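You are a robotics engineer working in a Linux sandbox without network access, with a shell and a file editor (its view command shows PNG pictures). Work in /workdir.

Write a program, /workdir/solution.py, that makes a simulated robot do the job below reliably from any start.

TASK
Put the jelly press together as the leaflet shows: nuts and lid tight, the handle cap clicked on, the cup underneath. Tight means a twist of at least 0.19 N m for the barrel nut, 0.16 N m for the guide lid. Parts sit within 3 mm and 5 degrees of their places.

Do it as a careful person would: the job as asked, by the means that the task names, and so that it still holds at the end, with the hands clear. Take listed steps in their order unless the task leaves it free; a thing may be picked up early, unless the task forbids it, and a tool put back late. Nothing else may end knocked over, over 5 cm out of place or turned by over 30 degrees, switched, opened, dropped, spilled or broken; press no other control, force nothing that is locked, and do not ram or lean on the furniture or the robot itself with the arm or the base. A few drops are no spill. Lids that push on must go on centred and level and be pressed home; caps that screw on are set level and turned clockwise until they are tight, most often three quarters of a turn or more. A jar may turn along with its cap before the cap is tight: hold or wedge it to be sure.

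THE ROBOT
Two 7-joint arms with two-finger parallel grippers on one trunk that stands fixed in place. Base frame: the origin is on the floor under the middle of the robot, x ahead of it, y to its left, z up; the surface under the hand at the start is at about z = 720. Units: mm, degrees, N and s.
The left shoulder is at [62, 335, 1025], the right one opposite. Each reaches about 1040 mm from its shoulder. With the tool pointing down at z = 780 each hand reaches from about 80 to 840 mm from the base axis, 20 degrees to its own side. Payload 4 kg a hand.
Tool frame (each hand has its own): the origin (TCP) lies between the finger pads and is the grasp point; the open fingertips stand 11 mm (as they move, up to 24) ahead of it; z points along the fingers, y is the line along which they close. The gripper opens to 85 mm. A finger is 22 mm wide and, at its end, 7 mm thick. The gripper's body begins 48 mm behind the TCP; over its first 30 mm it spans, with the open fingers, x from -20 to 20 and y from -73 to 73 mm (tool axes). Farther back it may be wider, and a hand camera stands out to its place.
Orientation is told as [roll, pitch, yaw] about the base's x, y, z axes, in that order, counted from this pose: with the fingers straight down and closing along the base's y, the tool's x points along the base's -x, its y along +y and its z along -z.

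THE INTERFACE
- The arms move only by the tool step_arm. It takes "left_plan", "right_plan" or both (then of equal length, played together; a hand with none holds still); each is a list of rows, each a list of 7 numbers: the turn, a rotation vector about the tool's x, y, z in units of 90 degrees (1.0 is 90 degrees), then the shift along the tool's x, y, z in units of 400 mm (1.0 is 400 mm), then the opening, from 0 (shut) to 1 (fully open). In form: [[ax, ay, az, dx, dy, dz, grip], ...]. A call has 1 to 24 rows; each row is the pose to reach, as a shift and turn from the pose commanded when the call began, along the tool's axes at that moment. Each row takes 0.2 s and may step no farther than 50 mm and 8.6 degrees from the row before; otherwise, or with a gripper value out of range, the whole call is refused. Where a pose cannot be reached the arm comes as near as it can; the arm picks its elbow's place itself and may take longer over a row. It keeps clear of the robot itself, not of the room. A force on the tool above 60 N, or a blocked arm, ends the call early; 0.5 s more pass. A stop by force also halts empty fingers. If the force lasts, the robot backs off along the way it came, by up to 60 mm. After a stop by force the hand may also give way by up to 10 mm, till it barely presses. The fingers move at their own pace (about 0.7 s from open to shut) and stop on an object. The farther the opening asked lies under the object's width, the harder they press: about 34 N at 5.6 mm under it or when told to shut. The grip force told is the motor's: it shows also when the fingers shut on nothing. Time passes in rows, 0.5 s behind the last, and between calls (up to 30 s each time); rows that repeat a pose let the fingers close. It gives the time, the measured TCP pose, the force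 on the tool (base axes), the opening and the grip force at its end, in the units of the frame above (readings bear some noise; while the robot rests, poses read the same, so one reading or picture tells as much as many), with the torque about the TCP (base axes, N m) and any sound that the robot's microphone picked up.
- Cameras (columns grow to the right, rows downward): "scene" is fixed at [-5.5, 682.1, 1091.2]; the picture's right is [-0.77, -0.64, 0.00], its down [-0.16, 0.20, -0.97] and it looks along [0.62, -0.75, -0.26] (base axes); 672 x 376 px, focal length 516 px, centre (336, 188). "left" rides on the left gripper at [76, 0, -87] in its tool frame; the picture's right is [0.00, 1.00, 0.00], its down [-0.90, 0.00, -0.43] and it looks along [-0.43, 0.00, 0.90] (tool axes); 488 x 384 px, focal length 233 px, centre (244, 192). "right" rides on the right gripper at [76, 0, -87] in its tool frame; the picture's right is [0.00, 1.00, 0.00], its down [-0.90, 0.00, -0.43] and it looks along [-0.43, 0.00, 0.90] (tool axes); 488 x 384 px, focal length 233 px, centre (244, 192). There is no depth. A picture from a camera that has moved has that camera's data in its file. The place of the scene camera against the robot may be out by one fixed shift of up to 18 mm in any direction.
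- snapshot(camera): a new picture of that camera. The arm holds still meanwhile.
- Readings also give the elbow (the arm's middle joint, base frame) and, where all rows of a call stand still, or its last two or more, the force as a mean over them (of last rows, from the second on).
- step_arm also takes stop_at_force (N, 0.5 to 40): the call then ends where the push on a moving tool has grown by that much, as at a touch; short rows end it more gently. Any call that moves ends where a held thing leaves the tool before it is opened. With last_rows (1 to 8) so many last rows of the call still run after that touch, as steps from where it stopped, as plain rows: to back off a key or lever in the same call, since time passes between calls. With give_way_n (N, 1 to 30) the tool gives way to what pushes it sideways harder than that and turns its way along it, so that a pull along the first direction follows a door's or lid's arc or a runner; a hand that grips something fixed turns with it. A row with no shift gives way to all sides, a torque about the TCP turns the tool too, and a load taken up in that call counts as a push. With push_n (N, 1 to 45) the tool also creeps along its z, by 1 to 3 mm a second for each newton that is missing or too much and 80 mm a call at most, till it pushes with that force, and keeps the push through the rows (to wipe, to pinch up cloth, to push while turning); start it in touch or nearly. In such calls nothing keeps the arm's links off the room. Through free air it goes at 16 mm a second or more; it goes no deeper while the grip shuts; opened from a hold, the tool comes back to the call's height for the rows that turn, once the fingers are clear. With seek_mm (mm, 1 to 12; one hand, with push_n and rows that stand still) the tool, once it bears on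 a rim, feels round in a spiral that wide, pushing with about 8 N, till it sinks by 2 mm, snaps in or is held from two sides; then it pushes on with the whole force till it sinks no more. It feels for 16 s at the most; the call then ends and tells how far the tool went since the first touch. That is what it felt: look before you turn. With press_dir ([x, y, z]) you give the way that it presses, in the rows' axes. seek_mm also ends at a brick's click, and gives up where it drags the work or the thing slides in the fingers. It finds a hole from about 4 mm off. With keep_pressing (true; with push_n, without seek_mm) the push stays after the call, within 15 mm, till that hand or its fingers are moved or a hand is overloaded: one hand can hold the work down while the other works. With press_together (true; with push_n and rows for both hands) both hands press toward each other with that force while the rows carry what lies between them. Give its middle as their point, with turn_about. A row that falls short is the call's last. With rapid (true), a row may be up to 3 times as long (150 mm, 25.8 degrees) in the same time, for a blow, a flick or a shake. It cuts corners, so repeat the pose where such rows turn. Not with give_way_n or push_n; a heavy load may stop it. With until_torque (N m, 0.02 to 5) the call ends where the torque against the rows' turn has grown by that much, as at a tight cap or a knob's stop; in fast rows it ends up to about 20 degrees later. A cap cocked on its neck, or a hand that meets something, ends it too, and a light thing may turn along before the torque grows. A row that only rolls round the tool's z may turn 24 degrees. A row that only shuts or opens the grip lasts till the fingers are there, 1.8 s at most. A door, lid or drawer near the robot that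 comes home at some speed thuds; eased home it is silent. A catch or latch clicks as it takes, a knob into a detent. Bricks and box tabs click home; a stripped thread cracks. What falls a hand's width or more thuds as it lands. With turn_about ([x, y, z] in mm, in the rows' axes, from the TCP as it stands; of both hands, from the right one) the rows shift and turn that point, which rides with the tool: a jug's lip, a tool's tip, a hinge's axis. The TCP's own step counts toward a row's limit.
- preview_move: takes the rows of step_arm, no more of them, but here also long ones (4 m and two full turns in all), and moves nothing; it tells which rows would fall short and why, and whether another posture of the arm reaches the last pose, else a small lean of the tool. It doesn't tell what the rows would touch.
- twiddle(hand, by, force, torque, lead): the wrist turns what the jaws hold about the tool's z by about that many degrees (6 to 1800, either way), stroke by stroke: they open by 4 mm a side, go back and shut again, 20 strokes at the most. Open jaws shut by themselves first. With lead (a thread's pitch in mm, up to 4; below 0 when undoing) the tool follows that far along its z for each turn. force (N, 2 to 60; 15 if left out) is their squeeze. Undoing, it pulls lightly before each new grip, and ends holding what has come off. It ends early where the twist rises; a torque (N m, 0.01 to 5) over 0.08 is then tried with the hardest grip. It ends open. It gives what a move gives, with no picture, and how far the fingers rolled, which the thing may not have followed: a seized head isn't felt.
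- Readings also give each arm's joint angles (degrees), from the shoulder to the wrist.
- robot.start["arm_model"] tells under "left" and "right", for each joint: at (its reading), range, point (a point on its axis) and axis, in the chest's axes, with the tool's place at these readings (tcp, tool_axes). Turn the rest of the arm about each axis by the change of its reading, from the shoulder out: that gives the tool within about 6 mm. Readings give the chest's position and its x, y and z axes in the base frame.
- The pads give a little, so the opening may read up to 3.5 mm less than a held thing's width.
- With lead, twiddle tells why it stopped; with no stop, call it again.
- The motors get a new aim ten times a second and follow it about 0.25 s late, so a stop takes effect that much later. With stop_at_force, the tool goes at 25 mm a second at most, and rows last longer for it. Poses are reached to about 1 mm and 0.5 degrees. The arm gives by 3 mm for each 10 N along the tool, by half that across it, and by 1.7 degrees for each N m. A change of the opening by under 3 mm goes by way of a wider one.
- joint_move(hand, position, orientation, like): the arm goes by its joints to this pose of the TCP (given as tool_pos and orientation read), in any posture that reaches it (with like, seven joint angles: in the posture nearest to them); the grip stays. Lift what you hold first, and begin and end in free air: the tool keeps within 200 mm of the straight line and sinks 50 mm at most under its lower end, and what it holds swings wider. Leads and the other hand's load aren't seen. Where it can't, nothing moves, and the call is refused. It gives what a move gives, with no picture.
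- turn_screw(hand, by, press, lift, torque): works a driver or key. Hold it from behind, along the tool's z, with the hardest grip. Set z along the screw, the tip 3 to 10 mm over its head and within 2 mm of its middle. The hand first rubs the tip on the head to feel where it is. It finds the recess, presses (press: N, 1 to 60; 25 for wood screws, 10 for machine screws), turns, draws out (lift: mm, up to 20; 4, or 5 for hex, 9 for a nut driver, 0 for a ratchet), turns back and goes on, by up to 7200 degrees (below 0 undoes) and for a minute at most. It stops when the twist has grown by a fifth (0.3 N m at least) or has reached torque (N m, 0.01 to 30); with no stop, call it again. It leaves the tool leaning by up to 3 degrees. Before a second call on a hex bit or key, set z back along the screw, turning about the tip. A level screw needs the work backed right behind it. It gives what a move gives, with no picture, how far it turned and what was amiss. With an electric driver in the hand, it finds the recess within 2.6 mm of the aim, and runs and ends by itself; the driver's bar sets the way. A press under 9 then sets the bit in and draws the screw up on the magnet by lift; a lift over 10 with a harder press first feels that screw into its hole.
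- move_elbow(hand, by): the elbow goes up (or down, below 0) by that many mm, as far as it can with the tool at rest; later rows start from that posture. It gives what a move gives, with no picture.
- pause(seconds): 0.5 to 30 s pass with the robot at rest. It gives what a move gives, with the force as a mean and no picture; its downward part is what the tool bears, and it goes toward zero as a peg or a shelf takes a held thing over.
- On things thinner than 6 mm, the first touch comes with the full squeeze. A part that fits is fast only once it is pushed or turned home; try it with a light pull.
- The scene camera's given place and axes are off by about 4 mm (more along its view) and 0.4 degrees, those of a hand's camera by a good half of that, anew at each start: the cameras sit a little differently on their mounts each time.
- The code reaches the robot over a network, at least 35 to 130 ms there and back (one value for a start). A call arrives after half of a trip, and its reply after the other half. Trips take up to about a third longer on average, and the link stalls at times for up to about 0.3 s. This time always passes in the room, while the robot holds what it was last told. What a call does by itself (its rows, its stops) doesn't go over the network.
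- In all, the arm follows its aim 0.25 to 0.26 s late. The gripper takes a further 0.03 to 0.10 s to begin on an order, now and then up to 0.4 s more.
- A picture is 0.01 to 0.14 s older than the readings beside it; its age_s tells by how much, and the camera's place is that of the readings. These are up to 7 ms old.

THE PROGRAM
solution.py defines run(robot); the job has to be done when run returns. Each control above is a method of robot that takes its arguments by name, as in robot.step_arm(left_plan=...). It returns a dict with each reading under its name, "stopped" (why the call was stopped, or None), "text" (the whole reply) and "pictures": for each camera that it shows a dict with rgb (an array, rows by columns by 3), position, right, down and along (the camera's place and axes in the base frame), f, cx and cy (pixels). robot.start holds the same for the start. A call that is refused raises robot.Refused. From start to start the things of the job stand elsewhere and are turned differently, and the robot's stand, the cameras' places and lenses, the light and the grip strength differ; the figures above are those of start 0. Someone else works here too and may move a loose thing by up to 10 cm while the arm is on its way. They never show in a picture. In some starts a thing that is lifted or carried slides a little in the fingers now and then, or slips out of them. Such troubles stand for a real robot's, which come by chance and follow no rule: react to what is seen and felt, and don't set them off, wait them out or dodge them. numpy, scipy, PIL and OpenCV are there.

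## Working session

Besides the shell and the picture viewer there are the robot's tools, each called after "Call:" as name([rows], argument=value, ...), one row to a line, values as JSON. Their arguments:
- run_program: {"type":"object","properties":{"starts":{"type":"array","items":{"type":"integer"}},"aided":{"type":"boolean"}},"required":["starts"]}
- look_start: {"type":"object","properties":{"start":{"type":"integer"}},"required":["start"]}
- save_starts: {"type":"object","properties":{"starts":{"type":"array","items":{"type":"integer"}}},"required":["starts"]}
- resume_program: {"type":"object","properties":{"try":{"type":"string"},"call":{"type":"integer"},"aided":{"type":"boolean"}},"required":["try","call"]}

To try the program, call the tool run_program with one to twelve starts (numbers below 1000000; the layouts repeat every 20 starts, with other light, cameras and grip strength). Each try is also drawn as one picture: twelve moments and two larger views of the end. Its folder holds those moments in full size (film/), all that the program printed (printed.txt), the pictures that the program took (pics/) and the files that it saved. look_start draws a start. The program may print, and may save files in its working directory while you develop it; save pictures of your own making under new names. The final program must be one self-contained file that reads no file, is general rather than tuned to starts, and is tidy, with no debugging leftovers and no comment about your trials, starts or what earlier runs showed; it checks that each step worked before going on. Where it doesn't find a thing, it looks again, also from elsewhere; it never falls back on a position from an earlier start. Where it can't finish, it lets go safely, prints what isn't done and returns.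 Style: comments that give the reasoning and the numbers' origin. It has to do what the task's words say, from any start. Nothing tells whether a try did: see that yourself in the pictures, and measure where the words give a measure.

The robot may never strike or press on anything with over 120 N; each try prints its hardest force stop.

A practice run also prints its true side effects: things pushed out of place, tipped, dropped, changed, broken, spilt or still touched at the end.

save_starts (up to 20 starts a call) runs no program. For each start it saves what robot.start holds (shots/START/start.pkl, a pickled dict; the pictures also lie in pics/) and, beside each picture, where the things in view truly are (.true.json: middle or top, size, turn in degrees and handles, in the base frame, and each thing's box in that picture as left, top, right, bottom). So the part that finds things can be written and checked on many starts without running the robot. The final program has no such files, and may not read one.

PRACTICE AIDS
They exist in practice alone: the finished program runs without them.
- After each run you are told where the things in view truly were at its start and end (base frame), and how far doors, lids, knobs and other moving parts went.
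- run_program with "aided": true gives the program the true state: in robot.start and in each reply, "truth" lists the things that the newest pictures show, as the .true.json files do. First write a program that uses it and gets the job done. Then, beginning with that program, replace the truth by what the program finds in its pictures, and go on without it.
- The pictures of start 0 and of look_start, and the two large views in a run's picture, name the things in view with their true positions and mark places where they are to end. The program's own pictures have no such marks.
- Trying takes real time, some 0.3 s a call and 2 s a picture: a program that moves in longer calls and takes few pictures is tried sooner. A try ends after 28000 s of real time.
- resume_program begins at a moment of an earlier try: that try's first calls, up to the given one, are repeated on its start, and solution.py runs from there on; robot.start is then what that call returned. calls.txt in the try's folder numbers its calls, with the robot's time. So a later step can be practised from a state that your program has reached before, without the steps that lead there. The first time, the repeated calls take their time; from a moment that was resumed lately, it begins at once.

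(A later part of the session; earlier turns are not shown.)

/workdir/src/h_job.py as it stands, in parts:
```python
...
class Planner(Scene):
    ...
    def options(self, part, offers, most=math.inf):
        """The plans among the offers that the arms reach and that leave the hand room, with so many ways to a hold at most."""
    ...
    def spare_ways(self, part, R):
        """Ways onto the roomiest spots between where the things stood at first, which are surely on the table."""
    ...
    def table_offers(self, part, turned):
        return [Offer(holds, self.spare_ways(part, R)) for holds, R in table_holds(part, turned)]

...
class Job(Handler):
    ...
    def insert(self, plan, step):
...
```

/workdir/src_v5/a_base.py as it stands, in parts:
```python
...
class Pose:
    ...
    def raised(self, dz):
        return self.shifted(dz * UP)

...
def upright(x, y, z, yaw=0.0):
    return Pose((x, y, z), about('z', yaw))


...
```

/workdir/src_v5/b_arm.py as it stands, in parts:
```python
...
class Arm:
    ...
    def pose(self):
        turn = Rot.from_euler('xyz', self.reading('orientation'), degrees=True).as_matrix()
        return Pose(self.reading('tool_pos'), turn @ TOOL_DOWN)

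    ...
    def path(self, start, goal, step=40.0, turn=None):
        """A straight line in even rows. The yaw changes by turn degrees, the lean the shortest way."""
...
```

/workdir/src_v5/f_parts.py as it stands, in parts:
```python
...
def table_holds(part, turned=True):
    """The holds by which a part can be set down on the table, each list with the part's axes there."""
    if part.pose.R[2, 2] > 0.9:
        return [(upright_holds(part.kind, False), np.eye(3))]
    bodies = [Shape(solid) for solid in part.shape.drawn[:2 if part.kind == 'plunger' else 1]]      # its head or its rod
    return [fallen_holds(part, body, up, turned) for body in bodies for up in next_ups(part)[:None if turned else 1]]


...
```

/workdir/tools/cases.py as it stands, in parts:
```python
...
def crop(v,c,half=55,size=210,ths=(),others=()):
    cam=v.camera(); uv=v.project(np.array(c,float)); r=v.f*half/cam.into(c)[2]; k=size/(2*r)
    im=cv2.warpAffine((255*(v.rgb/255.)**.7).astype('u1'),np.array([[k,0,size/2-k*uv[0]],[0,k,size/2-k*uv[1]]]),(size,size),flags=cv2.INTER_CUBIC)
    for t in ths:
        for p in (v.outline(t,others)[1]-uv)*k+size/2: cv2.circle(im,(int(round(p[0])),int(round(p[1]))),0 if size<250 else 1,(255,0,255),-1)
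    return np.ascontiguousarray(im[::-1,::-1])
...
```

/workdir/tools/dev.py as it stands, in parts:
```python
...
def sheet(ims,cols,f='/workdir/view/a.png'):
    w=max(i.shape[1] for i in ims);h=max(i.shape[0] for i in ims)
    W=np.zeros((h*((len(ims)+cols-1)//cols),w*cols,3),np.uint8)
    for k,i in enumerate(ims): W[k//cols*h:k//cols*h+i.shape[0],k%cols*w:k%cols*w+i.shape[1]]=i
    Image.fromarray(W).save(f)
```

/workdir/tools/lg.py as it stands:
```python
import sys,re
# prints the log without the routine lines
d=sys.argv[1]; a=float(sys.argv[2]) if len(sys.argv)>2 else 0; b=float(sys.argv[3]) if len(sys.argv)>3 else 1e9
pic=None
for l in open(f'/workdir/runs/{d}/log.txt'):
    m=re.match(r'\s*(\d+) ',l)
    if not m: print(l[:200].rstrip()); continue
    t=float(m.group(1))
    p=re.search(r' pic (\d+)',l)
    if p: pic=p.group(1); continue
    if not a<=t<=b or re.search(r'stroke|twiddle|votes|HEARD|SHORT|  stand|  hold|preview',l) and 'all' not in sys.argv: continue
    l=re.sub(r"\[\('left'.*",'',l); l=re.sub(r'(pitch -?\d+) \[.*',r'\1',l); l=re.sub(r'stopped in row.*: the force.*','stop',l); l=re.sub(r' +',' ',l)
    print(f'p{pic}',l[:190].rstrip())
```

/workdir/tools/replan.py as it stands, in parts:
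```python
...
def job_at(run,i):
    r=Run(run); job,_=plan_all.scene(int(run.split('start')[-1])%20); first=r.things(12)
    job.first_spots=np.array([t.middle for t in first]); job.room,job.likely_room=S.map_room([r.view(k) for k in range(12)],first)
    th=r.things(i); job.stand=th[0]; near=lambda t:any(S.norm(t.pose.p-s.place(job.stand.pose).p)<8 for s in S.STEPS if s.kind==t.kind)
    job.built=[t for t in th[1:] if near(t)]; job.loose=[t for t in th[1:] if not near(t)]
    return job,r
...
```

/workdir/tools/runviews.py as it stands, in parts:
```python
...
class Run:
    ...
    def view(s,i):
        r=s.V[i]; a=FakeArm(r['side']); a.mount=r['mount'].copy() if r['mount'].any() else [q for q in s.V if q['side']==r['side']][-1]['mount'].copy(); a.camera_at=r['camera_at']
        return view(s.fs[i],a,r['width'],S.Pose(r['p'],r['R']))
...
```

```bash
cd /workdir; cat tools/cases.py tools/detect.py tools/replan.py tools/runviews.py; cat /tmp/capc.py
```

```text
import sys; sys.path.insert(0,'/workdir/tools')
from runviews import *
def cases(pattern='021_start*'):
    out=[]
    for d in sorted(glob.glob('/workdir/runs/'+pattern)):
        r=Run(d); r.name=d.split('start')[-1]
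        for c in pickle.load(open(d+'/cases.pkl','rb')):
            if c['truth'] and c['truth']['centre'][2]>700:
                t=c['truth']; c['run']=r; c['plain']=t['foot_top_z'][0]<722 and (t['tilt']<3 or (c['kind']=='bar' and t['tilt']>177)); c['name']=f"{r.name}{c['kind']}{c['step']}"; out.append(c)
    return out
def crop(v,c,half=55,size=210,ths=(),others=()):
    cam=v.camera(); uv=v.project(np.array(c,float)); r=v.f*half/cam.into(c)[2]; k=size/(2*r)
    im=cv2.warpAffine((255*(v.rgb/255.)**.7).astype('u1'),np.array([[k,0,size/2-k*uv[0]],[0,k,size/2-k*uv[1]]]),(size,size),flags=cv2.INTER_CUBIC)
    for t in ths:
        for p in (v.outline(t,others)[1]-uv)*k+size/2: cv2.circle(im,(int(round(p[0])),int(round(p[1]))),0 if size<250 else 1,(255,0,255),-1)
    return np.ascontiguousarray(im[::-1,::-1])
NAME={v:k for k,v in KIND.items()}
def injected(pattern):
    """cases from whole runs: the views after a drop"""
    out=[]
    for d in sorted(glob.glob('/workdir/runs/'+pattern)):
        r=Run(d); r.name=d.split('/')[-1].replace('_start','s')[1:]
        for i,l in r.marks('DROP')+r.marks('left the tool'):
            kind=re.search(r'(DROP|carrying the) (\w+)',l).group(2)
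            T=[t for j in range(i+1,i+4) for t in r.V[j]['truth'] if t['name']==NAME[kind] and all(S.norm(o.middle-t['centre'])>10 for o in r.things(i+1) if o.kind==kind)]
            if T and T[-1]['centre'][2]>700:
                t=T[-1]; out.append(dict(kind=kind,run=r,truth=t,views=(i+1,i+4,i+8),name=r.name+kind,spot=None,plain=t['foot_top_z'][0]<722 and t['tilt']<3))
    return out
"""offline finding of dropped parts: detect.py kind|all [name ...]"""
import sys; sys.path.insert(0,'/workdir/tools')
from cases import *
from multiprocessing import Pool
import functools
cv2.setNumThreads(1)
def collect():
    out=[]
    for d in sorted(glob.glob('/workdir/runs/02[2356789]_start*')):
        try: r=Run(d)
        except Exception: continue
        name=d.split('/')[-1].replace('_start','s')[1:]; seen=[]
        for i,l in r.marks('DROP')+r.marks('left the tool')+r.marks('left the fingers'):
            kind=re.search(r'(DROP|carrying the|TROUBLE the) (\w+)',l).group(2)
            def truth(js):
                T=[t for j in js if j<len(r.V) for t in r.V[j]['truth'] if t['name']==NAME[kind] and all(S.norm(o.middle-t['centre'])>10 for o in r.things(i+1) if o.kind==kind)]
                return T[-1] if T and T[-1]['centre'][2]>700 else None
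            t=truth(range(i+1,i+4))
            if not t: continue
            out.append(dict(name=f'{name}{kind}{i+1}',d=d,kind=kind,truth=t,views=range(i+1,i+4),known=i+1,half=200))
            for j in range(i+4,min(i+60,len(r.V)-3)):
                near=[S.norm((r.V[k]['p']-t['centre'])[:2]) for k in range(j,j+4)]
                if all(60<x<130 for x in near) and len({r.V[k]['side'] for k in range(j,j+4)})==1 and truth(range(j,j+4)):
                    if S.norm(np.subtract(truth(range(j,j+4))['centre'],t['centre']))<2: out.append(dict(name=f'{name}{kind}{j}c',d=d,kind=kind,truth=t,views=range(j,j+4),known=i+1,half=110))
                    break
    return out
@functools.lru_cache(2)
def base(d):
    r=Run(d); V=[r.view(i) for i in range(12)]; first=r.things(12); return r,S.Palette(V,first),S.map_room(V,first)
def scene(c):
    r,pal,maps=base(c['d']); sc=S.Scene.__new__(S.Scene); k=r.things(c['known']); sc.stand=k[0]; sc.loose=[]; sc.built=k[1:]; sc.palette=pal; sc.room,sc.likely_room=maps
    sc.missing=lambda:[] if sc.loose else [c['kind']]; return sc,[r.view(i) for i in c['views']]
def one(c):
    sc,V=scene(c); t=c['truth']; t0=time.time(); L=[]; S.note=lambda *a: L.append(a); kind=c['kind']
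    sc.find_again(V,np.array(t['centre']),c['half']); f=[l for l in L if l[0]=='found']
    if not f: return c['name'],'tilt %d NONE'%t['tilt'],'none',None
    th=sc.loose[0]; got=np.degrees(np.arccos(th.pose.R[2,2].clip(-1,1))); e=th.pose.out(OWN[kind])-t['centre']
    dt=min(abs(got-t['tilt']),abs(180-got-t['tilt']) if kind=='bar' else 999)
    v='ok' if S.norm(e)<4 and dt<6 else 'near' if S.norm(e)<50 else 'FALSE'
    return c['name'],'tilt %d got %.0f %s %s %s %.0fs'%(t['tilt'],got,f[0][2],e.round(),[x[0] for x in f[0][-1]],time.time()-t0),v,f[0][2]
if __name__=='__main__':
    C=[c for c in collect() if sys.argv[1] in ('all',c['kind']) and (len(sys.argv)<3 or c['name'] in sys.argv) and (c['truth']['tilt']>3 or c['truth']['foot_top_z'][0]>725)]
    with Pool(2) as pool: R=pool.map(one,C,3)
    for n,s,v,_ in R:
        if v!='ok' or len(sys.argv)>2: print(n,s,v)
    print(len(R),'ok',sum(r[2]=='ok' for r in R),'scores',np.percentile([r[3] for r in R if r[2]=='ok'] or [0],[0,10,50,90]))
"""offline planning at a picture of a run, with that run's real map: replan.py run:pic:kind ..."""
import sys; sys.path.insert(0,'/workdir/tools')
from cases import *
import plan_all
from multiprocessing import Pool
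cv2.setNumThreads(1)
def job_at(run,i):
    r=Run(run); job,_=plan_all.scene(int(run.split('start')[-1])%20); first=r.things(12)
    job.first_spots=np.array([t.middle for t in first]); job.room,job.likely_room=S.map_room([r.view(k) for k in range(12)],first)
    th=r.things(i); job.stand=th[0]; near=lambda t:any(S.norm(t.pose.p-s.place(job.stand.pose).p)<8 for s in S.STEPS if s.kind==t.kind)
    job.built=[t for t in th[1:] if near(t)]; job.loose=[t for t in th[1:] if not near(t)]
    return job,r
def one(a):
    run,i,kind=a.split(':'); job,r=job_at(run,int(i)); t0=time.time(); part=[p for p in job.loose if p.kind==kind][0]
    step=[s for s in S.STEPS if s.kind==kind][0]; out=[]; im=np.dstack([(job.likely_room.grid>0)*120,(job.room.grid>0)*120,(S.Heights(things=job.things()).grid>0)*255]).astype('u1')
    try:
        for _ in range(6):
            pl=next(filter(None,job.plans(part,step)),None)
            if not pl: out.append("NONE"); break
            g=pl.tool(pl.part.pose)
            for u,v in job.room.cells(g.out(S.hand_points(pl.hold.opening))[g.out(S.hand_points(pl.hold.opening))[:,2]<805]).astype(int): im[v,u]=255
            if not pl.onto_table: out.append('PUT%s'%pl.arm.side[0]); break
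            pl.part.pose=pl.way[0].raised(-10)
            out.append('%s%s %s lean%.0f at%s cost%.0f->%.0f;'%(pl.part.kind,'' if job.wary else '(bold)',pl.arm.side[0],np.degrees(np.arccos(-g.R[2,2])),pl.hold.tool.p.round(),pl.cost,np.degrees(np.arccos(pl.part.pose.R[2,2].clip(-1,1)))))
    except S.Trouble as e: out.append('NONE')
    print(a,*out,'%.0fs'%(time.time()-t0),flush=True)
    return np.ascontiguousarray(im[150:550,80:430].transpose(1,0,2)[::-1,::-1])
if __name__=='__main__':
    with Pool(2) as pool: sheet(pool.map(one,sys.argv[1:],1),3)
import sys; sys.path.insert(0,'/workdir/tools')
from dev import *
OWN={'stand': (0, 10, 59.5), 'cup': (0, -26.7, 21), 'barrel': (0, 0, 30), 'nut': (0, 0, 8), 'basket': (0, 0, 33.5), 'plunger': (0, 0, 64.5), 'lid': (0, 0, 16), 'bar': (0, 0, 7), 'cap': (0, 0, 8)}
class Run:
    def __init__(s,d):
        s.d=d if d.startswith('/') else '/workdir/runs/'+d; s.V=pickle.load(open(s.d+'/views.pkl','rb')); s.fs=[f for f in sorted(glob.glob(s.d+'/pics/*.png'),key=lambda f:int(f.split('/')[-1].split('_')[0])) if '/000_' not in f]
        s.log=open(s.d+'/log.txt').read().splitlines()
    def view(s,i):
        r=s.V[i]; a=FakeArm(r['side']); a.mount=r['mount'].copy() if r['mount'].any() else [q for q in s.V if q['side']==r['side']][-1]['mount'].copy(); a.camera_at=r['camera_at']
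        return view(s.fs[i],a,r['width'],S.Pose(r['p'],r['R']))
    def things(s,i): return [S.Thing(k,S.Pose(p,R)) for k,p,R in s.V[i]['things']]
    def err(s,i,th):
        T=[t for t in s.V[i]['truth'] if KIND.get(t['name'])==th.kind]
        if not T: return np.full(3,np.nan),None
        c=th.pose.out(OWN[th.kind]); t=min(T,key=lambda t:S.norm(c-t['centre'])); return c-t['centre'],t
    def marks(s,word):
        out=[];i=None
        for l in s.log:
            m=re.search(r' pic (\d+)',l)
            if m: i=int(m.group(1))
            elif word in l: out.append((i,l))
        return out
import sys; sys.path.insert(0,'/workdir/tools')
from cases import *
import detect
def capcases(kind='cap'):
    C=[c for c in detect.collect() if c['kind']==kind]
    t=dict(centre=[638,112,728],tilt=180,foot_top_z=[720,736])
    if kind=='cap': C+=[dict(name='100',d='/workdir/runs/026_start100',kind='cap',truth=t,views=v,known=42,half=110) for v in (range(42,45),range(45,49))]
    for c in cases():
        if c['kind']==kind:
            for v in (range(*c['views'][:2]),range(*c['views'][1:])):
                if c['truth']['tilt']>3 or v[0]==c['views'][1]: C.append(dict(name=c['name'],d=c['run'].d,kind=c['kind'],truth=c['truth'],views=v,known=v[0],half=110))
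    return C
```

```bash
cd /workdir; export OMP_NUM_THREADS=1 OPENBLAS_NUM_THREADS=1; cat > /tmp/v1.py <<'E'
import sys; sys.path.insert(0,'/workdir/tools')
from cases import *
ims=[]
for run,idx,c in (('028_start213',range(41,48),(616,30,732)),('028_start217',range(110,117),(442,-30,732))):
    r=Run(run)
    for i in idx: ims.append(crop(r.view(i),c,45,200))
sheet(ims,7)
E
python3 /tmp/v1.py; timeout 500 python3 tools/replan.py 028_start216:30:cap
```

```text
028_start216:30:cap cup(bold) r leannan at[  0. -71.  53.] cost5->0; cup(bold) r lean0 at[  0. -71.  53.] cost4->0; cup(bold) r lean0 at[  0. -71.  53.] cost4->0; NONE 103s/workdir/tools/replan.py:24: RuntimeWarning: invalid value encountered in arccos
  out.append('%s%s %s lean%.0f at%s cost%.0f->%.0f;'%(pl.part.kind,'' if job.wary else '(bold)',pl.arm.side[0],np.degrees(np.arccos(-g.R[2,2])),pl.hold.tool.p.round(),pl.cost,np.degrees(np.arccos(pl.part.pose.R[2,2].clip(-1,1)))))
```

```bash
cd /workdir; export OMP_NUM_THREADS=1 OPENBLAS_NUM_THREADS=1; cp view/a.png view/b.png; python3 /tmp/v1.py
```

```text
(no output)
```

View /workdir/view/a.png

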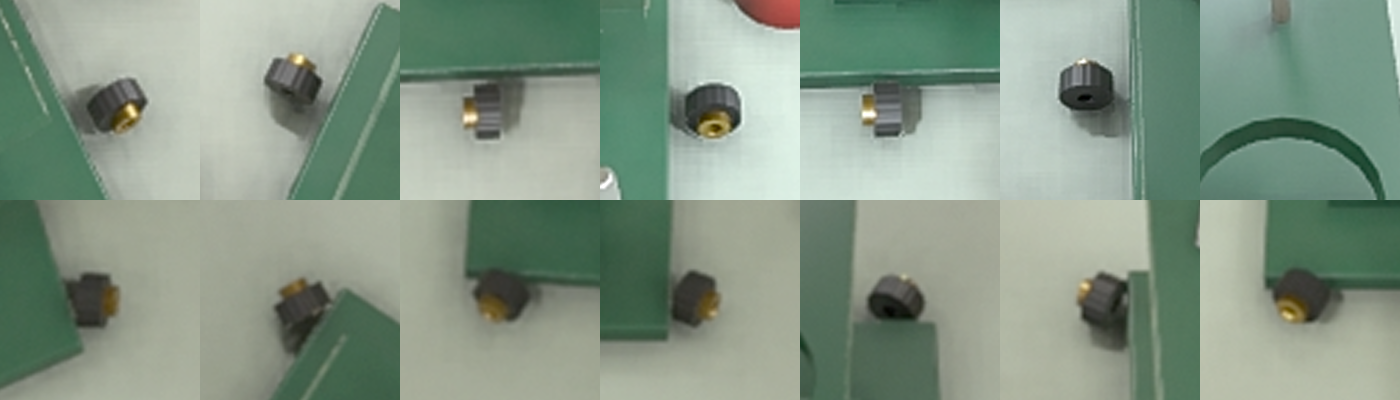

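View /workdir/view/b.png

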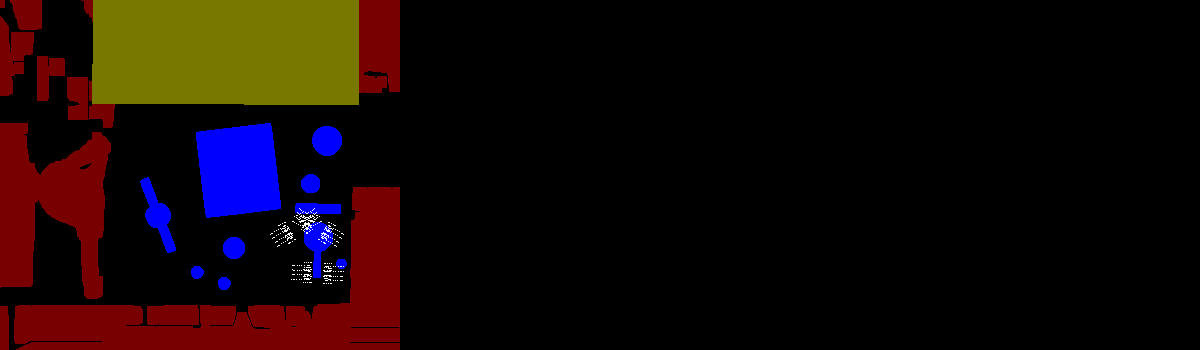

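```bash
cd /workdir; export OMP_NUM_THREADS=1 OPENBLAS_NUM_THREADS=1; python3 tools/lg.py 028_start216 285 480 all | grep -v votes | cut -c1-200 | head -40; cat > /tmp/p1.py <<'E'
import sys; sys.path.insert(0,'/workdir/tools')
from replan import *
job,r=job_at('028_start216',30)
part=[p for p in job.loose if p.kind=='cap'][0]
cup=[p for p in job.loose if p.kind=='cup'][0]; cup.pose=S.upright(324,-18,720,0)
for wary in (True,False):
    job.wary=wary
    for turned in (True,False):
        offers=job.table_offers(part,turned)
        o=list(job.options(part,offers)); print(wary,turned,[(len(f.holds),len(f.ways)) for f in offers],len(o),min([p.cost for p in o],default=None))
E
python3 /tmp/p1.py
```

```text
p29  290 found cap 1.14 [ 331. -184. 736.] axis [ 0. -0. -1.] err[ 0.2 -0.1 -0.5] tilt180 next [(0.68, [1.0, 0.1, 0.0])]
p29  290 not wary
p29  328 aside cup right [ 343. -101. 730.] 60
p29  328 cup right at [ 385. -137. 720.] yaw 178 to -30 pitch 0
p30  335 sees cup 0.7 [0.2 0.7 0. ] err[ 0.2 -0.4 0. ] yaw1.3
p31  345 sees cup 0.61 [ 1. -0.2 0. ] err[ 1.2 -0.5 0. ] yaw0.8
p31  346 grip 13.7 36.8 [72.6 -0. 51.4]
p31  357 lowered cup short 0.4 xy [0.4 0.4] [ 0. -0.8 0.7] stop
p31  359 not wary
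p31  359 aside cup right [ 343. -127. 730.] 120
p31  359 cup right at [ 343. -101. 720.] yaw 150 to -150 pitch 0
p32  394 sees cup 0.56 [ 1.5 -0.5 0. ] err[-0.4 0.1 0. ] yaw-0.6
p33  402 sees cup 0.58 [-1.4 -0.3 0. ] err[-1.6 0.1 0. ] yaw0.4
p33  403 grip 14.2 37.4 [-72.3 0. 53.5]
p33  414 lowered cup short 0.3 xy [ 1.5 -0.5] [-0.5 0. 0.8] stop
p33  416 not wary
p33  416 aside cup right [324. -18. 730.] 0
p33  416 cup right at [ 343. -127. 720.] yaw -150 to 90 pitch 0
p34  447 sees cup 0.59 [2.7 0.5 0. ] err[-1.1 -0.2 0. ] yaw0.4
p35  456 sees cup 0.53 [ 0.4 -0.8 0. ] err[-0.7 -1. 0. ] yaw0.4
p35  458 grip 13.9 37.2 [-71.4 0. 53.1]
p35  470 lowered cup short -0.1 xy [ 0.7 -0.5] [-0.7 0.3 0. ] stop
p35  473 not wary
p35  473 TROUBLE no plan
p35  473 not wary
p35  473 TROUBLE no plan
p35  473 not wary
p35  473 TROUBLE no plan
p35  473 not wary
p35  473 TROUBLE no plan
p35  473 RESULT cap (180, [331.0, -184.0, 728.0]) moves 3 tries 3 secs 225 [(np.True_, 'err[ 0.2 -0.1 -0.5] tilt180')]
p35  473 END 0
True True [(6, 120), (6, 120), (6, 120), (6, 120), (6, 120), (6, 120), (6, 120), (6, 120)] 0 None
True False [(10, 120)] 0 None
False True [(6, 120), (6, 120), (6, 120), (6, 120), (6, 120), (6, 120), (6, 120), (6, 120)] 0 None
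False False [(10, 120)] 253 10.42716815087955
```

```bash
cd /workdir; export OMP_NUM_THREADS=1 OPENBLAS_NUM_THREADS=1; cat > /tmp/p1.py <<'E'
import sys; sys.path.insert(0,'/workdir/tools')
from replan import *
job,r=job_at('028_start216',30)
part=[p for p in job.loose if p.kind=='cap'][0]
cup=[p for p in job.loose if p.kind=='cup'][0]
for cp in (cup.pose,S.upright(324,-18,720,0)):
  cup.pose=cp
  for wary in (True,False):
    job.wary=wary
    offers=job.table_offers(part,True)
    lists,(R,*_)=zip(*S.table_holds(part,False)); stood=part.pose; res={}
    for way in job.spare_ways(part,R):
        part.pose=way[0].raised(-10)
        c=min((p.cost for p in job.options(part,offers[:2],6)),default=99); res.setdefault(tuple(part.pose.p[:2].round()),[]).append(round(c))
    part.pose=stood
    print(wary); 
    for k,v in res.items(): print('  ',k,v)
E
python3 /tmp/p1.py
```

```text
True
   (np.float64(328.0), np.float64(-54.0)) [99, 99, 99, 99, 99, 99, 99, 99, 99, 99, 99, 99]
   (np.float64(372.0), np.float64(-50.0)) [99, 99, 99, 99, 99, 99, 99, 99, 99, 99, 99, 99]
   (np.float64(376.0), np.float64(100.0)) [99, 99, 99, 99, 99, 99, 99, 99, 99, 99, 99, 99]
   (np.float64(314.0), np.float64(-14.0)) [99, 99, 99, 99, 99, 99, 99, 99, 99, 99, 99, 99]
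   (np.float64(546.0), np.float64(-92.0)) [99, 99, 99, 99, 99, 99, 99, 99, 99, 99, 99, 99]
   (np.float64(410.0), np.float64(122.0)) [99, 99, 99, 99, 99, 99, 99, 99, 99, 99, 99, 99]
   (np.float64(398.0), np.float64(-18.0)) [99, 99, 99, 99, 99, 99, 99, 99, 99, 99, 99, 99]
   (np.float64(458.0), np.float64(128.0)) [99, 99, 99, 99, 99, 99, 99, 99, 99, 99, 99, 99]
   (np.float64(408.0), np.float64(-68.0)) [99, 99, 99, 99, 99, 99, 99, 99, 99, 99, 99, 99]
   (np.float64(342.0), np.float64(-92.0)) [99, 99, 99, 99, 99, 99, 99, 99, 99, 99, 99, 99]
False
   (np.float64(328.0), np.float64(-54.0)) [99, 99, 99, 99, 99, 99, 16, 13, 18, 99, 99, 99]
   (np.float64(372.0), np.float64(-50.0)) [99, 99, 99, 99, 99, 99, 99, 99, 99, 99, 99, 99]
   (np.float64(376.0), np.float64(100.0)) [99, 99, 99, 99, 99, 99, 99, 99, 99, 99, 99, 99]
   (np.float64(314.0), np.float64(-14.0)) [99, 99, 99, 99, 99, 99, 20, 99, 17, 99, 99, 99]
   (np.float64(546.0), np.float64(-92.0)) [99, 99, 99, 99, 99, 99, 99, 99, 99, 99, 99, 99]
   (np.float64(410.0), np.float64(122.0)) [99, 99, 99, 99, 99, 99, 99, 99, 99, 99, 99, 99]
   (np.float64(398.0), np.float64(-18.0)) [99, 99, 99, 99, 99, 99, 99, 99, 99, 99, 99, 99]
   (np.float64(458.0), np.float64(128.0)) [99, 99, 99, 99, 99, 99, 99, 99, 99, 99, 99, 99]
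   (np.float64(408.0), np.float64(-68.0)) [99, 99, 99, 99, 99, 99, 99, 99, 99, 99, 99, 99]
   (np.float64(342.0), np.float64(-92.0)) [99, 99, 99, 99, 99, 99, 13, 99, 99, 99, 99, 99]
True
   (np.float64(374.0), np.float64(-140.0)) [99, 99, 99, 99, 99, 99, 99, 99, 99, 99, 99, 99]
   (np.float64(384.0), np.float64(-74.0)) [99, 99, 99, 99, 99, 99, 99, 99, 99, 99, 99, 99]
   (np.float64(376.0), np.float64(100.0)) [99, 99, 99, 99, 99, 99, 99, 99, 99, 99, 99, 99]
   (np.float64(394.0), np.float64(-34.0)) [99, 99, 99, 99, 99, 99, 99, 99, 99, 99, 99, 99]
   (np.float64(546.0), np.float64(-92.0)) [99, 99, 99, 99, 99, 99, 99, 99, 99, 99, 99, 99]
   (np.float64(410.0), np.float64(122.0)) [99, 99, 99, 99, 99, 99, 99, 99, 99, 99, 99, 99]
   (np.float64(458.0), np.float64(128.0)) [99, 99, 99, 99, 99, 99, 99, 99, 99, 99, 99, 99]
   (np.float64(402.0), np.float64(-110.0)) [99, 99, 99, 99, 99, 99, 99, 99, 99, 99, 99, 99]
   (np.float64(398.0), np.float64(66.0)) [99, 99, 99, 99, 99, 99, 99, 99, 99, 99, 99, 99]
   (np.float64(342.0), np.float64(76.0)) [99, 99, 99, 99, 99, 99, 99, 99, 99, 99, 99, 99]
False
   (np.float64(374.0), np.float64(-140.0)) [99, 99, 99, 99, 99, 99, 99, 99, 99, 99, 99, 99]
   (np.float64(384.0), np.float64(-74.0)) [99, 99, 99, 99, 99, 99, 99, 99, 99, 99, 99, 99]
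   (np.float64(376.0), np.float64(100.0)) [99, 99, 99, 99, 99, 99, 99, 99, 99, 99, 99, 99]
   (np.float64(394.0), np.float64(-34.0)) [99, 99, 99, 99, 99, 99, 99, 99, 99, 99, 99, 99]
   (np.float64(546.0), np.float64(-92.0)) [99, 99, 99, 99, 99, 99, 99, 99, 99, 99, 99, 99]
   (np.float64(410.0), np.float64(122.0)) [99, 99, 99, 99, 99, 99, 99, 99, 99, 99, 99, 99]
   (np.float64(458.0), np.float64(128.0)) [99, 99, 99, 99, 99, 99, 99, 99, 99, 99, 99, 99]
   (np.float64(402.0), np.float64(-110.0)) [99, 99, 99, 99, 99, 99, 99, 99, 99, 99, 99, 99]
   (np.float64(398.0), np.float64(66.0)) [99, 99, 99, 99, 99, 99, 99, 99, 99, 99, 99, 99]
   (np.float64(342.0), np.float64(76.0)) [99, 99, 99, 99, 99, 99, 99, 99, 99, 99, 99, 99]
```

```bash
cd /workdir; cat tools/monte.py tools/plan_all.py; cat src/c_shapes.py
```

```text
"""offline planning for random lying poses on the real maps: monte.py kind count [seed]"""
import sys; sys.path.insert(0,'/workdir/tools')
from replan import *
def one(a):
    s,kind,k=a; job,r=job_at(f'023_start{s}',12); rng=np.random.default_rng(1000*s+k); t0=time.time()
    n=[i for i,st in enumerate(S.STEPS) if st.kind==kind][0]; step=S.STEPS[n]
    for st in S.STEPS[:n]:
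        job.loose.remove([p for p in job.loose if p.kind==st.kind][0]); job.built.append(S.Thing(st.kind,st.place(job.stand.pose)))
    part=[p for p in job.loose if p.kind==kind][0]; home=part.pose.p; H=S.Heights(job.likely_room,job.things(part))
    rests=[x for x in S.FALLEN[kind] if x[0]<100] if rng.random()<.85 else S.FALLEN[kind]
    while True:
        xy=home+rng.random()*(job.stand.pose.p-home)+rng.normal(0,60,3); lean,spin=rests[rng.integers(len(rests))]
        part.pose=S.resting(kind,S.about('z',rng.random()*360)@S.about('x',lean)@S.about('z',spin),*xy[:2])
        if H.lift_needed([part.pose],part.shape.points,2)[0]<=0: break
    out=[]; start=part.middle[:2].round(); im=np.dstack([(job.likely_room.grid>0)*120,(job.room.grid>0)*120,(S.Heights(things=job.things()).grid>0)*255]).astype('u1')
    for u,v in job.room.cells(part.pose.out(part.shape.points[part.shape.points[:,2]>part.shape.high[2]-1])).astype(int): im[v,u]=(255,255,0)
    for _ in range(7):
        pl=next(filter(None,job.plans(part,step)),None)
        if not pl: out.append('NONE'); break
        g=pl.tool(pl.part.pose)
        if not pl.onto_table: out.append('PUT'); break
        hit=S.Heights(job.likely_room).clearance([g],S.hand_points(pl.hold.opening))[0]==0
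        pl.part.pose=pl.way[0].raised(-10)
        out.append('%s%s%s %.0f>%.0f;'%(pl.part.kind,'' if job.wary else '(bold)','HIT'*int(hit),np.degrees(np.arccos(-g.R[2,2])),np.degrees(np.arccos(pl.part.pose.R[2,2].clip(-1,1)))))
    print(s,k,lean,start,*out,'%.0fs'%(time.time()-t0),flush=True)
    if out[-1]!='PUT' or 'HIT' in ''.join(out):
        im=np.ascontiguousarray(im[200:500,100:400].transpose(1,0,2)[::-1,::-1]); cv2.putText(im,f'{s} {k}',(5,20),0,.6,(255,255,255)); return im
if __name__=='__main__':
    k0=int(sys.argv[3]) if len(sys.argv)>3 else 0
    with Pool(2) as pool: ims=[i for i in pool.map(one,[(s,sys.argv[1],k) for s in (0,1,2,3,4,5,7,9,11,12,13,14) for k in range(k0,k0+int(sys.argv[2]))],1) if i is not None]
    if ims: sheet(ims,4)
import sys; sys.path.insert(0,'/workdir/tools')
from dev import *
class FakeRobot:
    class Refused(Exception): pass
    def __init__(s,st): s.start=st
    def preview_move(s,**k): return {'text':'ok'}
def setpose(job,arm,P):
    arm.aim=P; job.link.last=dict(job.link.last); L=job.link.last
    L[arm.side+'_tool_pos']=P.p; L[arm.side+'_orientation']=S.Rot.from_matrix(P.R@S.TOOL_DOWN).as_euler('xyz',degrees=True)
    L[arm.side+'_joint angles']=[0,10,0,80,0,80]+[arm.sign*arm.roll_at(P)]
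def scene(s):
    st=pickle.load(open(f'/workdir/shots/{s}/start.pkl','rb')); T={}
    for c in ['scene','left','right']:
        for t in json.load(open(f'/workdir/shots/{s}/pics/000_{c}.true.json'))['things']: T[(t['name'],tuple(t['centre']))]=t
    T=list(T.values())
    if s in STARTS: T+=pickle.load(open(f'/workdir/runs/011_start{s}/truth.pkl','rb'))
    th=things(T); job=S.Job(FakeRobot(st)); job.stand=[t for t in th if t.kind=='stand'][0]; job.loose=[t for t in th if t.kind!='stand']
    for a in job.arms: setpose(job,a,S.tool_pose((440,480*a.sign,1080),-90*a.sign))
    job.use=lambda arm:None; job.first_spots=np.array([t.middle for t in job.things()]); job.log=[]
    def sd(p): p.part.pose=p.way[0].raised(-S.SET_DOWN); job.log.append(f'[aside {p.part.kind} {p.arm.side} {p.part.pose.p[:2].round()} {p.part.pose.yaw:.0f}]')

    job.sd=sd; lf=[t for t in T if t['name']=='leaflet' and abs(t['centre'][1])<300]
    if lf:
        foot=S.upright(*lf[0]['centre'][:2],720,lf[0]['yaw']); foot=S.Pose(foot.out((0,-99,0)),foot.R)
        xy=np.dstack(np.meshgrid(np.arange(601)*2.,np.arange(601)*2.-600,)+(np.zeros((601,601)),)); x,y,_=np.moveaxis(foot.into(xy),-1,0)
        m=(y>0)&(abs(x)<260); job.room.grid[m]=720+np.minimum(1.73*y[m],275)
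    return job,bool(lf)
if __name__=='__main__':
  for s in map(int,sys.argv[1:] or range(20)):
    job,lf=scene(s); out=[]; t0=time.time()
    for step in S.STEPS:
        parts=[p for p in job.loose if p.kind==step.kind]
        part=min(parts,key=lambda p:S.norm(p.pose.p-step.place(job.stand.pose).p))
        try:
            pl=next(filter(None,job.plans(part,step)))
            if pl.onto_table: job.sd(pl); out.append(job.log[-1]); pl=next(filter(None,job.plans(part,step)))
            g=pl.tool(part.pose)
            cl=S.Heights(job.room,job.things(part)).clearance([g],S.hand_points(pl.hold.opening))[0]
            out.append(f"{step.kind[:4]}:{pl.arm.side[0].upper()}{np.degrees(np.arcsin(g.R[2,0])):+.0f}"+(f"/c{cl:.0f}" if cl<14 else '')+('/side' if step.kind=='cup' and S.norm(pl.way[0].p-pl.way[1].p)>100 else ''))
            for a in job.arms: setpose(job,a,pl.tool(pl.way[-1]).raised(40) if a is pl.arm else S.tool_pose((440,480*a.sign,1080),-90*a.sign))
        except S.Trouble as e: out.append(step.kind.upper()+':NONE')
        job.loose.remove(part); job.built.append(S.Thing(step.kind,step.place(job.stand.pose)))
    print(s,'' if lf else '(no leaflet)',' '.join(out),f'{time.time()-t0:.0f}s',flush=True)


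# ---------------------------------------------------------------- the shapes of the things and of the hand

class Shape:
    """Solids in a thing's own frame: ('rod', x, y, r, z0, z1) along z, ('bore', ...) cut out, and
    ('box', x0, x1, y0, y1, z0, z1). Those under plain take up room but have no edges worth fitting.
    A dark thing shows nothing but its silhouette."""

    def __init__(self, *solids, plain=(), dark=False):
        self.drawn, self.solids, self.dark = solids, solids + tuple(plain), dark
        points = np.vstack([self.edges(s, None)[0] for s in self.solids])
        self.low, self.high = points.min(0), points.max(0)
        self.middle = (self.low + self.high) / 2
        self.radius = float(np.linalg.norm(points - self.middle, axis=1).max())
        self.points = points
        inside = np.random.default_rng(0).uniform(self.low, self.high, (3000, 3))
        self.core = inside[self.distance(inside, filled=True) < -1.5][:150]

    def distance(self, points, filled=False):
        """Signed distance from the surface, below 0 inside."""
        x, y, z = np.moveaxis(points, -1, 0)
        nearest = np.full(x.shape, np.inf)
        for kind, *s in self.solids:
            gaps = [np.maximum(s[-2] - z, z - s[-1])]
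            if kind == 'box':
                gaps += [np.maximum(s[0] - x, x - s[1]), np.maximum(s[2] - y, y - s[3])]
            else:
                gaps += [np.hypot(x - s[0], y - s[1]) - s[2]]
            if kind != 'bore':
                outside = np.sqrt(sum(np.maximum(g, 0) ** 2 for g in gaps))
                nearest = np.minimum(nearest, outside + np.minimum(np.maximum.reduce(gaps), 0))
            elif not filled:
                nearest = np.maximum(nearest, -np.maximum(gaps[0] - 1, gaps[1]))
        return nearest

    @staticmethod
    def edges(solid, eye):
        """Points about 3.5 mm apart on a solid's edges and on its outline from the eye, with their directions."""
        kind, *s = solid
        points, directions = [], []

        def line(a, b):
            a, b = np.array(a, float), np.array(b, float)
            count = min(30, max(2, round(norm(b - a) / 3.5)))
            points.append(a + np.outer((np.arange(count) + 0.5) / count, b - a))
            directions.append(np.tile((b - a) / norm(b - a), (count, 1)))

        if kind == 'box':
            for a, b in itertools.combinations(itertools.product(s[0:2], s[2:4], s[4:6]), 2):
                if sum(p != q for p, q in zip(a, b)) == 1:
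                    line(a, b)
        else:
            x, y, r, z0, z1 = s
            a = np.linspace(0, 2 * np.pi, max(12, 4 * round(r / 1.8)), endpoint=False)
            for z in (z0, z1):
                points.append(np.c_[x + r * np.cos(a), y + r * np.sin(a), np.full(len(a), z)])
                directions.append(np.c_[-np.sin(a), np.cos(a), 0 * a])
            if kind == 'rod':
                sides = np.arange(4) * np.pi / 2
                if eye is not None:
                    half = math.acos(r / max(r, math.hypot(eye[0] - x, eye[1] - y)))
                    sides = math.atan2(eye[1] - y, eye[0] - x) + np.array([-half, half])
                for b in sides:
                    foot = (x + r * math.cos(b), y + r * math.sin(b))
                    line((*foot, z0), (*foot, z1))
        return np.vstack(points), np.vstack(directions)

    def hides(self, points, eye):
        """Which of the points have this shape between them and the eye."""
        rays = eye - points
        rays /= np.linalg.norm(rays, axis=1)[:, None]
        to_middle = self.middle - points
        along = (to_middle * rays).sum(1)
        near = (np.linalg.norm(to_middle - along[:, None] * rays, axis=1) < self.radius) & (along > -self.radius)
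        steps = np.r_[np.arange(0, 8, 0.7), np.arange(8, 2 * self.radius + 8, 2.0)]
        steps = np.maximum(along[near] - self.radius, 0)[:, None] + steps
        hidden = np.zeros(len(points), bool)
        hidden[near] = (self.distance(points[near, None] + steps[..., None] * rays[near, None]) < -0.3).any(1)
        return hidden

    def outline(self, eye):
        """The edge points that can be seen from the eye, and their directions."""
        points, directions = (np.vstack(part) for part in zip(*(self.edges(s, eye) for s in self.drawn)))
        seen = ~self.hides(points, eye)
        if self.dark:       # on the silhouette, the way on behind the point is free too; corners blur, so they are left out
            rays = points - eye
            seen &= ~self.hides(points, points + rays) & (np.abs((rays * directions).sum(1)) < 0.8 * np.linalg.norm(rays, axis=1))
        return points[seen], directions[seen]


# Sizes in mm, from close pictures: an edge stands where it shows, at the foot of its bevel. The stand's origin
# is on the table under its hole, with x along the studs and -y to its front; a part's is under its axis.
STUD_X, BASE_TOP, PLATE_TOP, LID_TOP = 65.0, 14.0, 97.0, 146.0
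SHAPES = {
    'stand': Shape(('box', -85, 85, -64.8, 85, 4.3, 11.7), ('box', -82, 82, -33.9, 78.1, 87.3, 96.4),
                   ('bore', 0, 0, 25.7, 87.3, 96.4),
                   plain=[('box', -30, 30, 58, 78, 12, 87), ('rod', -STUD_X, 0, 3, 96.4, 119), ('rod', STUD_X, 0, 3, 96.4, 119)]),
    'barrel': Shape(('rod', 0, 0, 24.4, 0, 59.3), ('bore', 0, 0, 22.4, 2.5, 59.3), ('bore', 0, 0, 19.5, 0, 2.5),
                    ('box', 23.5, 77, -8.4, 8.4, 26, 29.7), ('bore', STUD_X, 0, 3.4, 26, 29.7),
                    ('box', -77, -23.5, -8.4, 8.4, 26, 29.7), ('bore', -STUD_X, 0, 3.4, 26, 29.7)),
    'nut': Shape(('rod', 0, 0, 12.15, 5.4, 15.1), ('rod', 0, 0, 8.4, 0.3, 5.4), ('bore', 0, 0, 3.1, 0.3, 15.1)),
    'basket': Shape(('rod', 0, 0, 21.05, 1.3, 67.3), ('bore', 0, 0, 19.7, 3, 67.3)),
    'plunger': Shape(('rod', 0, 0, 18.25, 1.8, 15.4), ('rod', 0, 0, 4.8, 15.4, 105), ('rod', 0, 0, 3.3, 105, 128)),
    'lid': Shape(('rod', 0, 0, 28.85, 0.5, 24), ('rod', 0, 0, 10.8, 24, 31.5), ('bore', 0, 0, 5.2, 20, 31.5),
                 ('bore', 0, 0, 25.5, 0.5, 20)),
    'bar': Shape(('box', -44.9, 44.9, -9, 9, 0.2, 13.5), ('bore', 0, 0, 3.5, 0.2, 13.5)),
    'cap': Shape(('rod', 0, 0, 9.6, 0.6, 13), plain=[('rod', 0, 0, 5, 13, 15.5)], dark=True),
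    'cup': Shape(('rod', 0, 0, 28.4, 1.2, 41.5), ('bore', 0, 0, 25.3, 3, 41.5), ('box', -6.3, 6.3, -81.1, -27.8, 27.6, 38.6)),
}
REPEATS = {'stand': 360, 'cup': 360, 'barrel': 180, 'bar': 180}     # the turn after which it looks the same; others are round


# How a part can come to rest after a fall: its lean from upright, and its turn about its own axis. An ear, the
# handle or the rod's tip then touches the table; the lid may also lie on its boss and rim, the bar stand on end.
FALLEN = {'barrel': ((90, 0), (90, 12), (90, -12), (180, 0)), 'cup': ((90, 74), (90, -74), (180, 0)), 'plunger': ((90, 0), (97.5, 0)),
          'lid': ((90, 0), (158, 0), (180, 0)), 'bar': ((90, 0), (90, 90)),
          'nut': ((90, 0), (180, 0)), 'basket': ((90, 0), (180, 0)), 'cap': ((90, 0), (180, 0))}


def resting(kind, R, x, y, level=TABLE_Z):
    """The pose with these axes in which the thing rests on the level with its middle over x and y."""
    shape = SHAPES[kind]
    under = 0 if R[2, 2] > 0.999 else (shape.points @ R[2]).min()
    return Pose((x, y, level - under) - R @ shape.middle * [1, 1, 0], R)


class Thing:
    def __init__(self, kind, pose=None, shape=None):
        self.kind, self.pose, self.shape = kind, pose, shape or SHAPES[kind]

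    @property
    def middle(self):
        return self.pose.out(self.shape.middle)

    @property
    def lowest(self):
        return self.pose.out(self.shape.points)[:, 2].min()

    @property
    def fallen(self):
        return self.pose.R[2, 2] < 0.999

    def gap(self, points):
        return self.shape.distance(self.pose.into(points), filled=True)

    def overlaps(self, other):
        """Whether much of its bulk would lie inside the other thing. A hollow part may well cover a small one."""
        return (other.gap(self.pose.out(self.shape.core)) < 0).mean() > 0.15


def tips_ahead(opening):
    """The fingertips swing on 57 mm links: 11 mm ahead of the TCP when open, 25 when shut."""
    return 11.0 + math.sqrt(57.15 ** 2 - (37.7 - (FULL_OPEN - opening) / 2) ** 2) - 43.0


def finger_pieces(opening):
    """The corners of the pads, the links and the palm as convex pieces in the tool frame."""
    half, tip = opening / 2, tips_ahead(min(opening, FULL_OPEN))
    pad = [(half, tip), (half + 7, tip), (half + 12.5, tip - 5), (half + 13, tip - 28), (half, tip - 38)]
    outer = [(half + 2, tip - 30), (half + 18, tip - 28), (half + 32, tip - 38), (63 + half / 4, -70), (60, -90), (30, -80)]
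    inner = [(half + 1, tip - 37), (half + 14, tip - 37), (24, -62), (7, -62)]
    palm = [(0, -48), (17, -48), (42, -72), (42, -90), (0, -90)]
    return [np.array([(x, side * y, z) for y, z in outline for x in (-depth, depth)])
            for outline, depth in ((pad, 11), (outer, 14), (inner, 20), (palm, 20)) for side in (-1, 1)]


# Behind the fingers, as one hand's camera sees the other hand: wrist, cable box, camera, its stalk, sensor bar.
HAND_BACK = Shape(('rod', 0, 0, 38, -150, -90), ('rod', 0, 0, 40, -260, -150), ('rod', 0, 0, 55, -365, -260),
                  ('box', -55, -30, -19, 19, -118, -76),
                  ('box', 64, 101, -15, 15, -113, -76), ('box', 38, 70, -5, 5, -124, -99), ('box', 37, 83, -47, 47, -160, -131))


def hand_points(opening):
    """Points over the hand's surface, in the tool frame."""
    points = [HAND_BACK.points[::2]]
    for corners in finger_pieces(opening):
        ring = corners.reshape(-1, 2, 3)
        rim = np.vstack([np.linspace(a, b, 1 + math.ceil(norm(b[0] - a[0]) / 9), endpoint=False)
                         for a, b in zip(ring, np.roll(ring, 1, axis=0))])
        points += list(np.linspace(rim[:, 0], rim[:, 1], 4))      # so close that no ear of the barrel passes between
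    return np.vstack(points)
```

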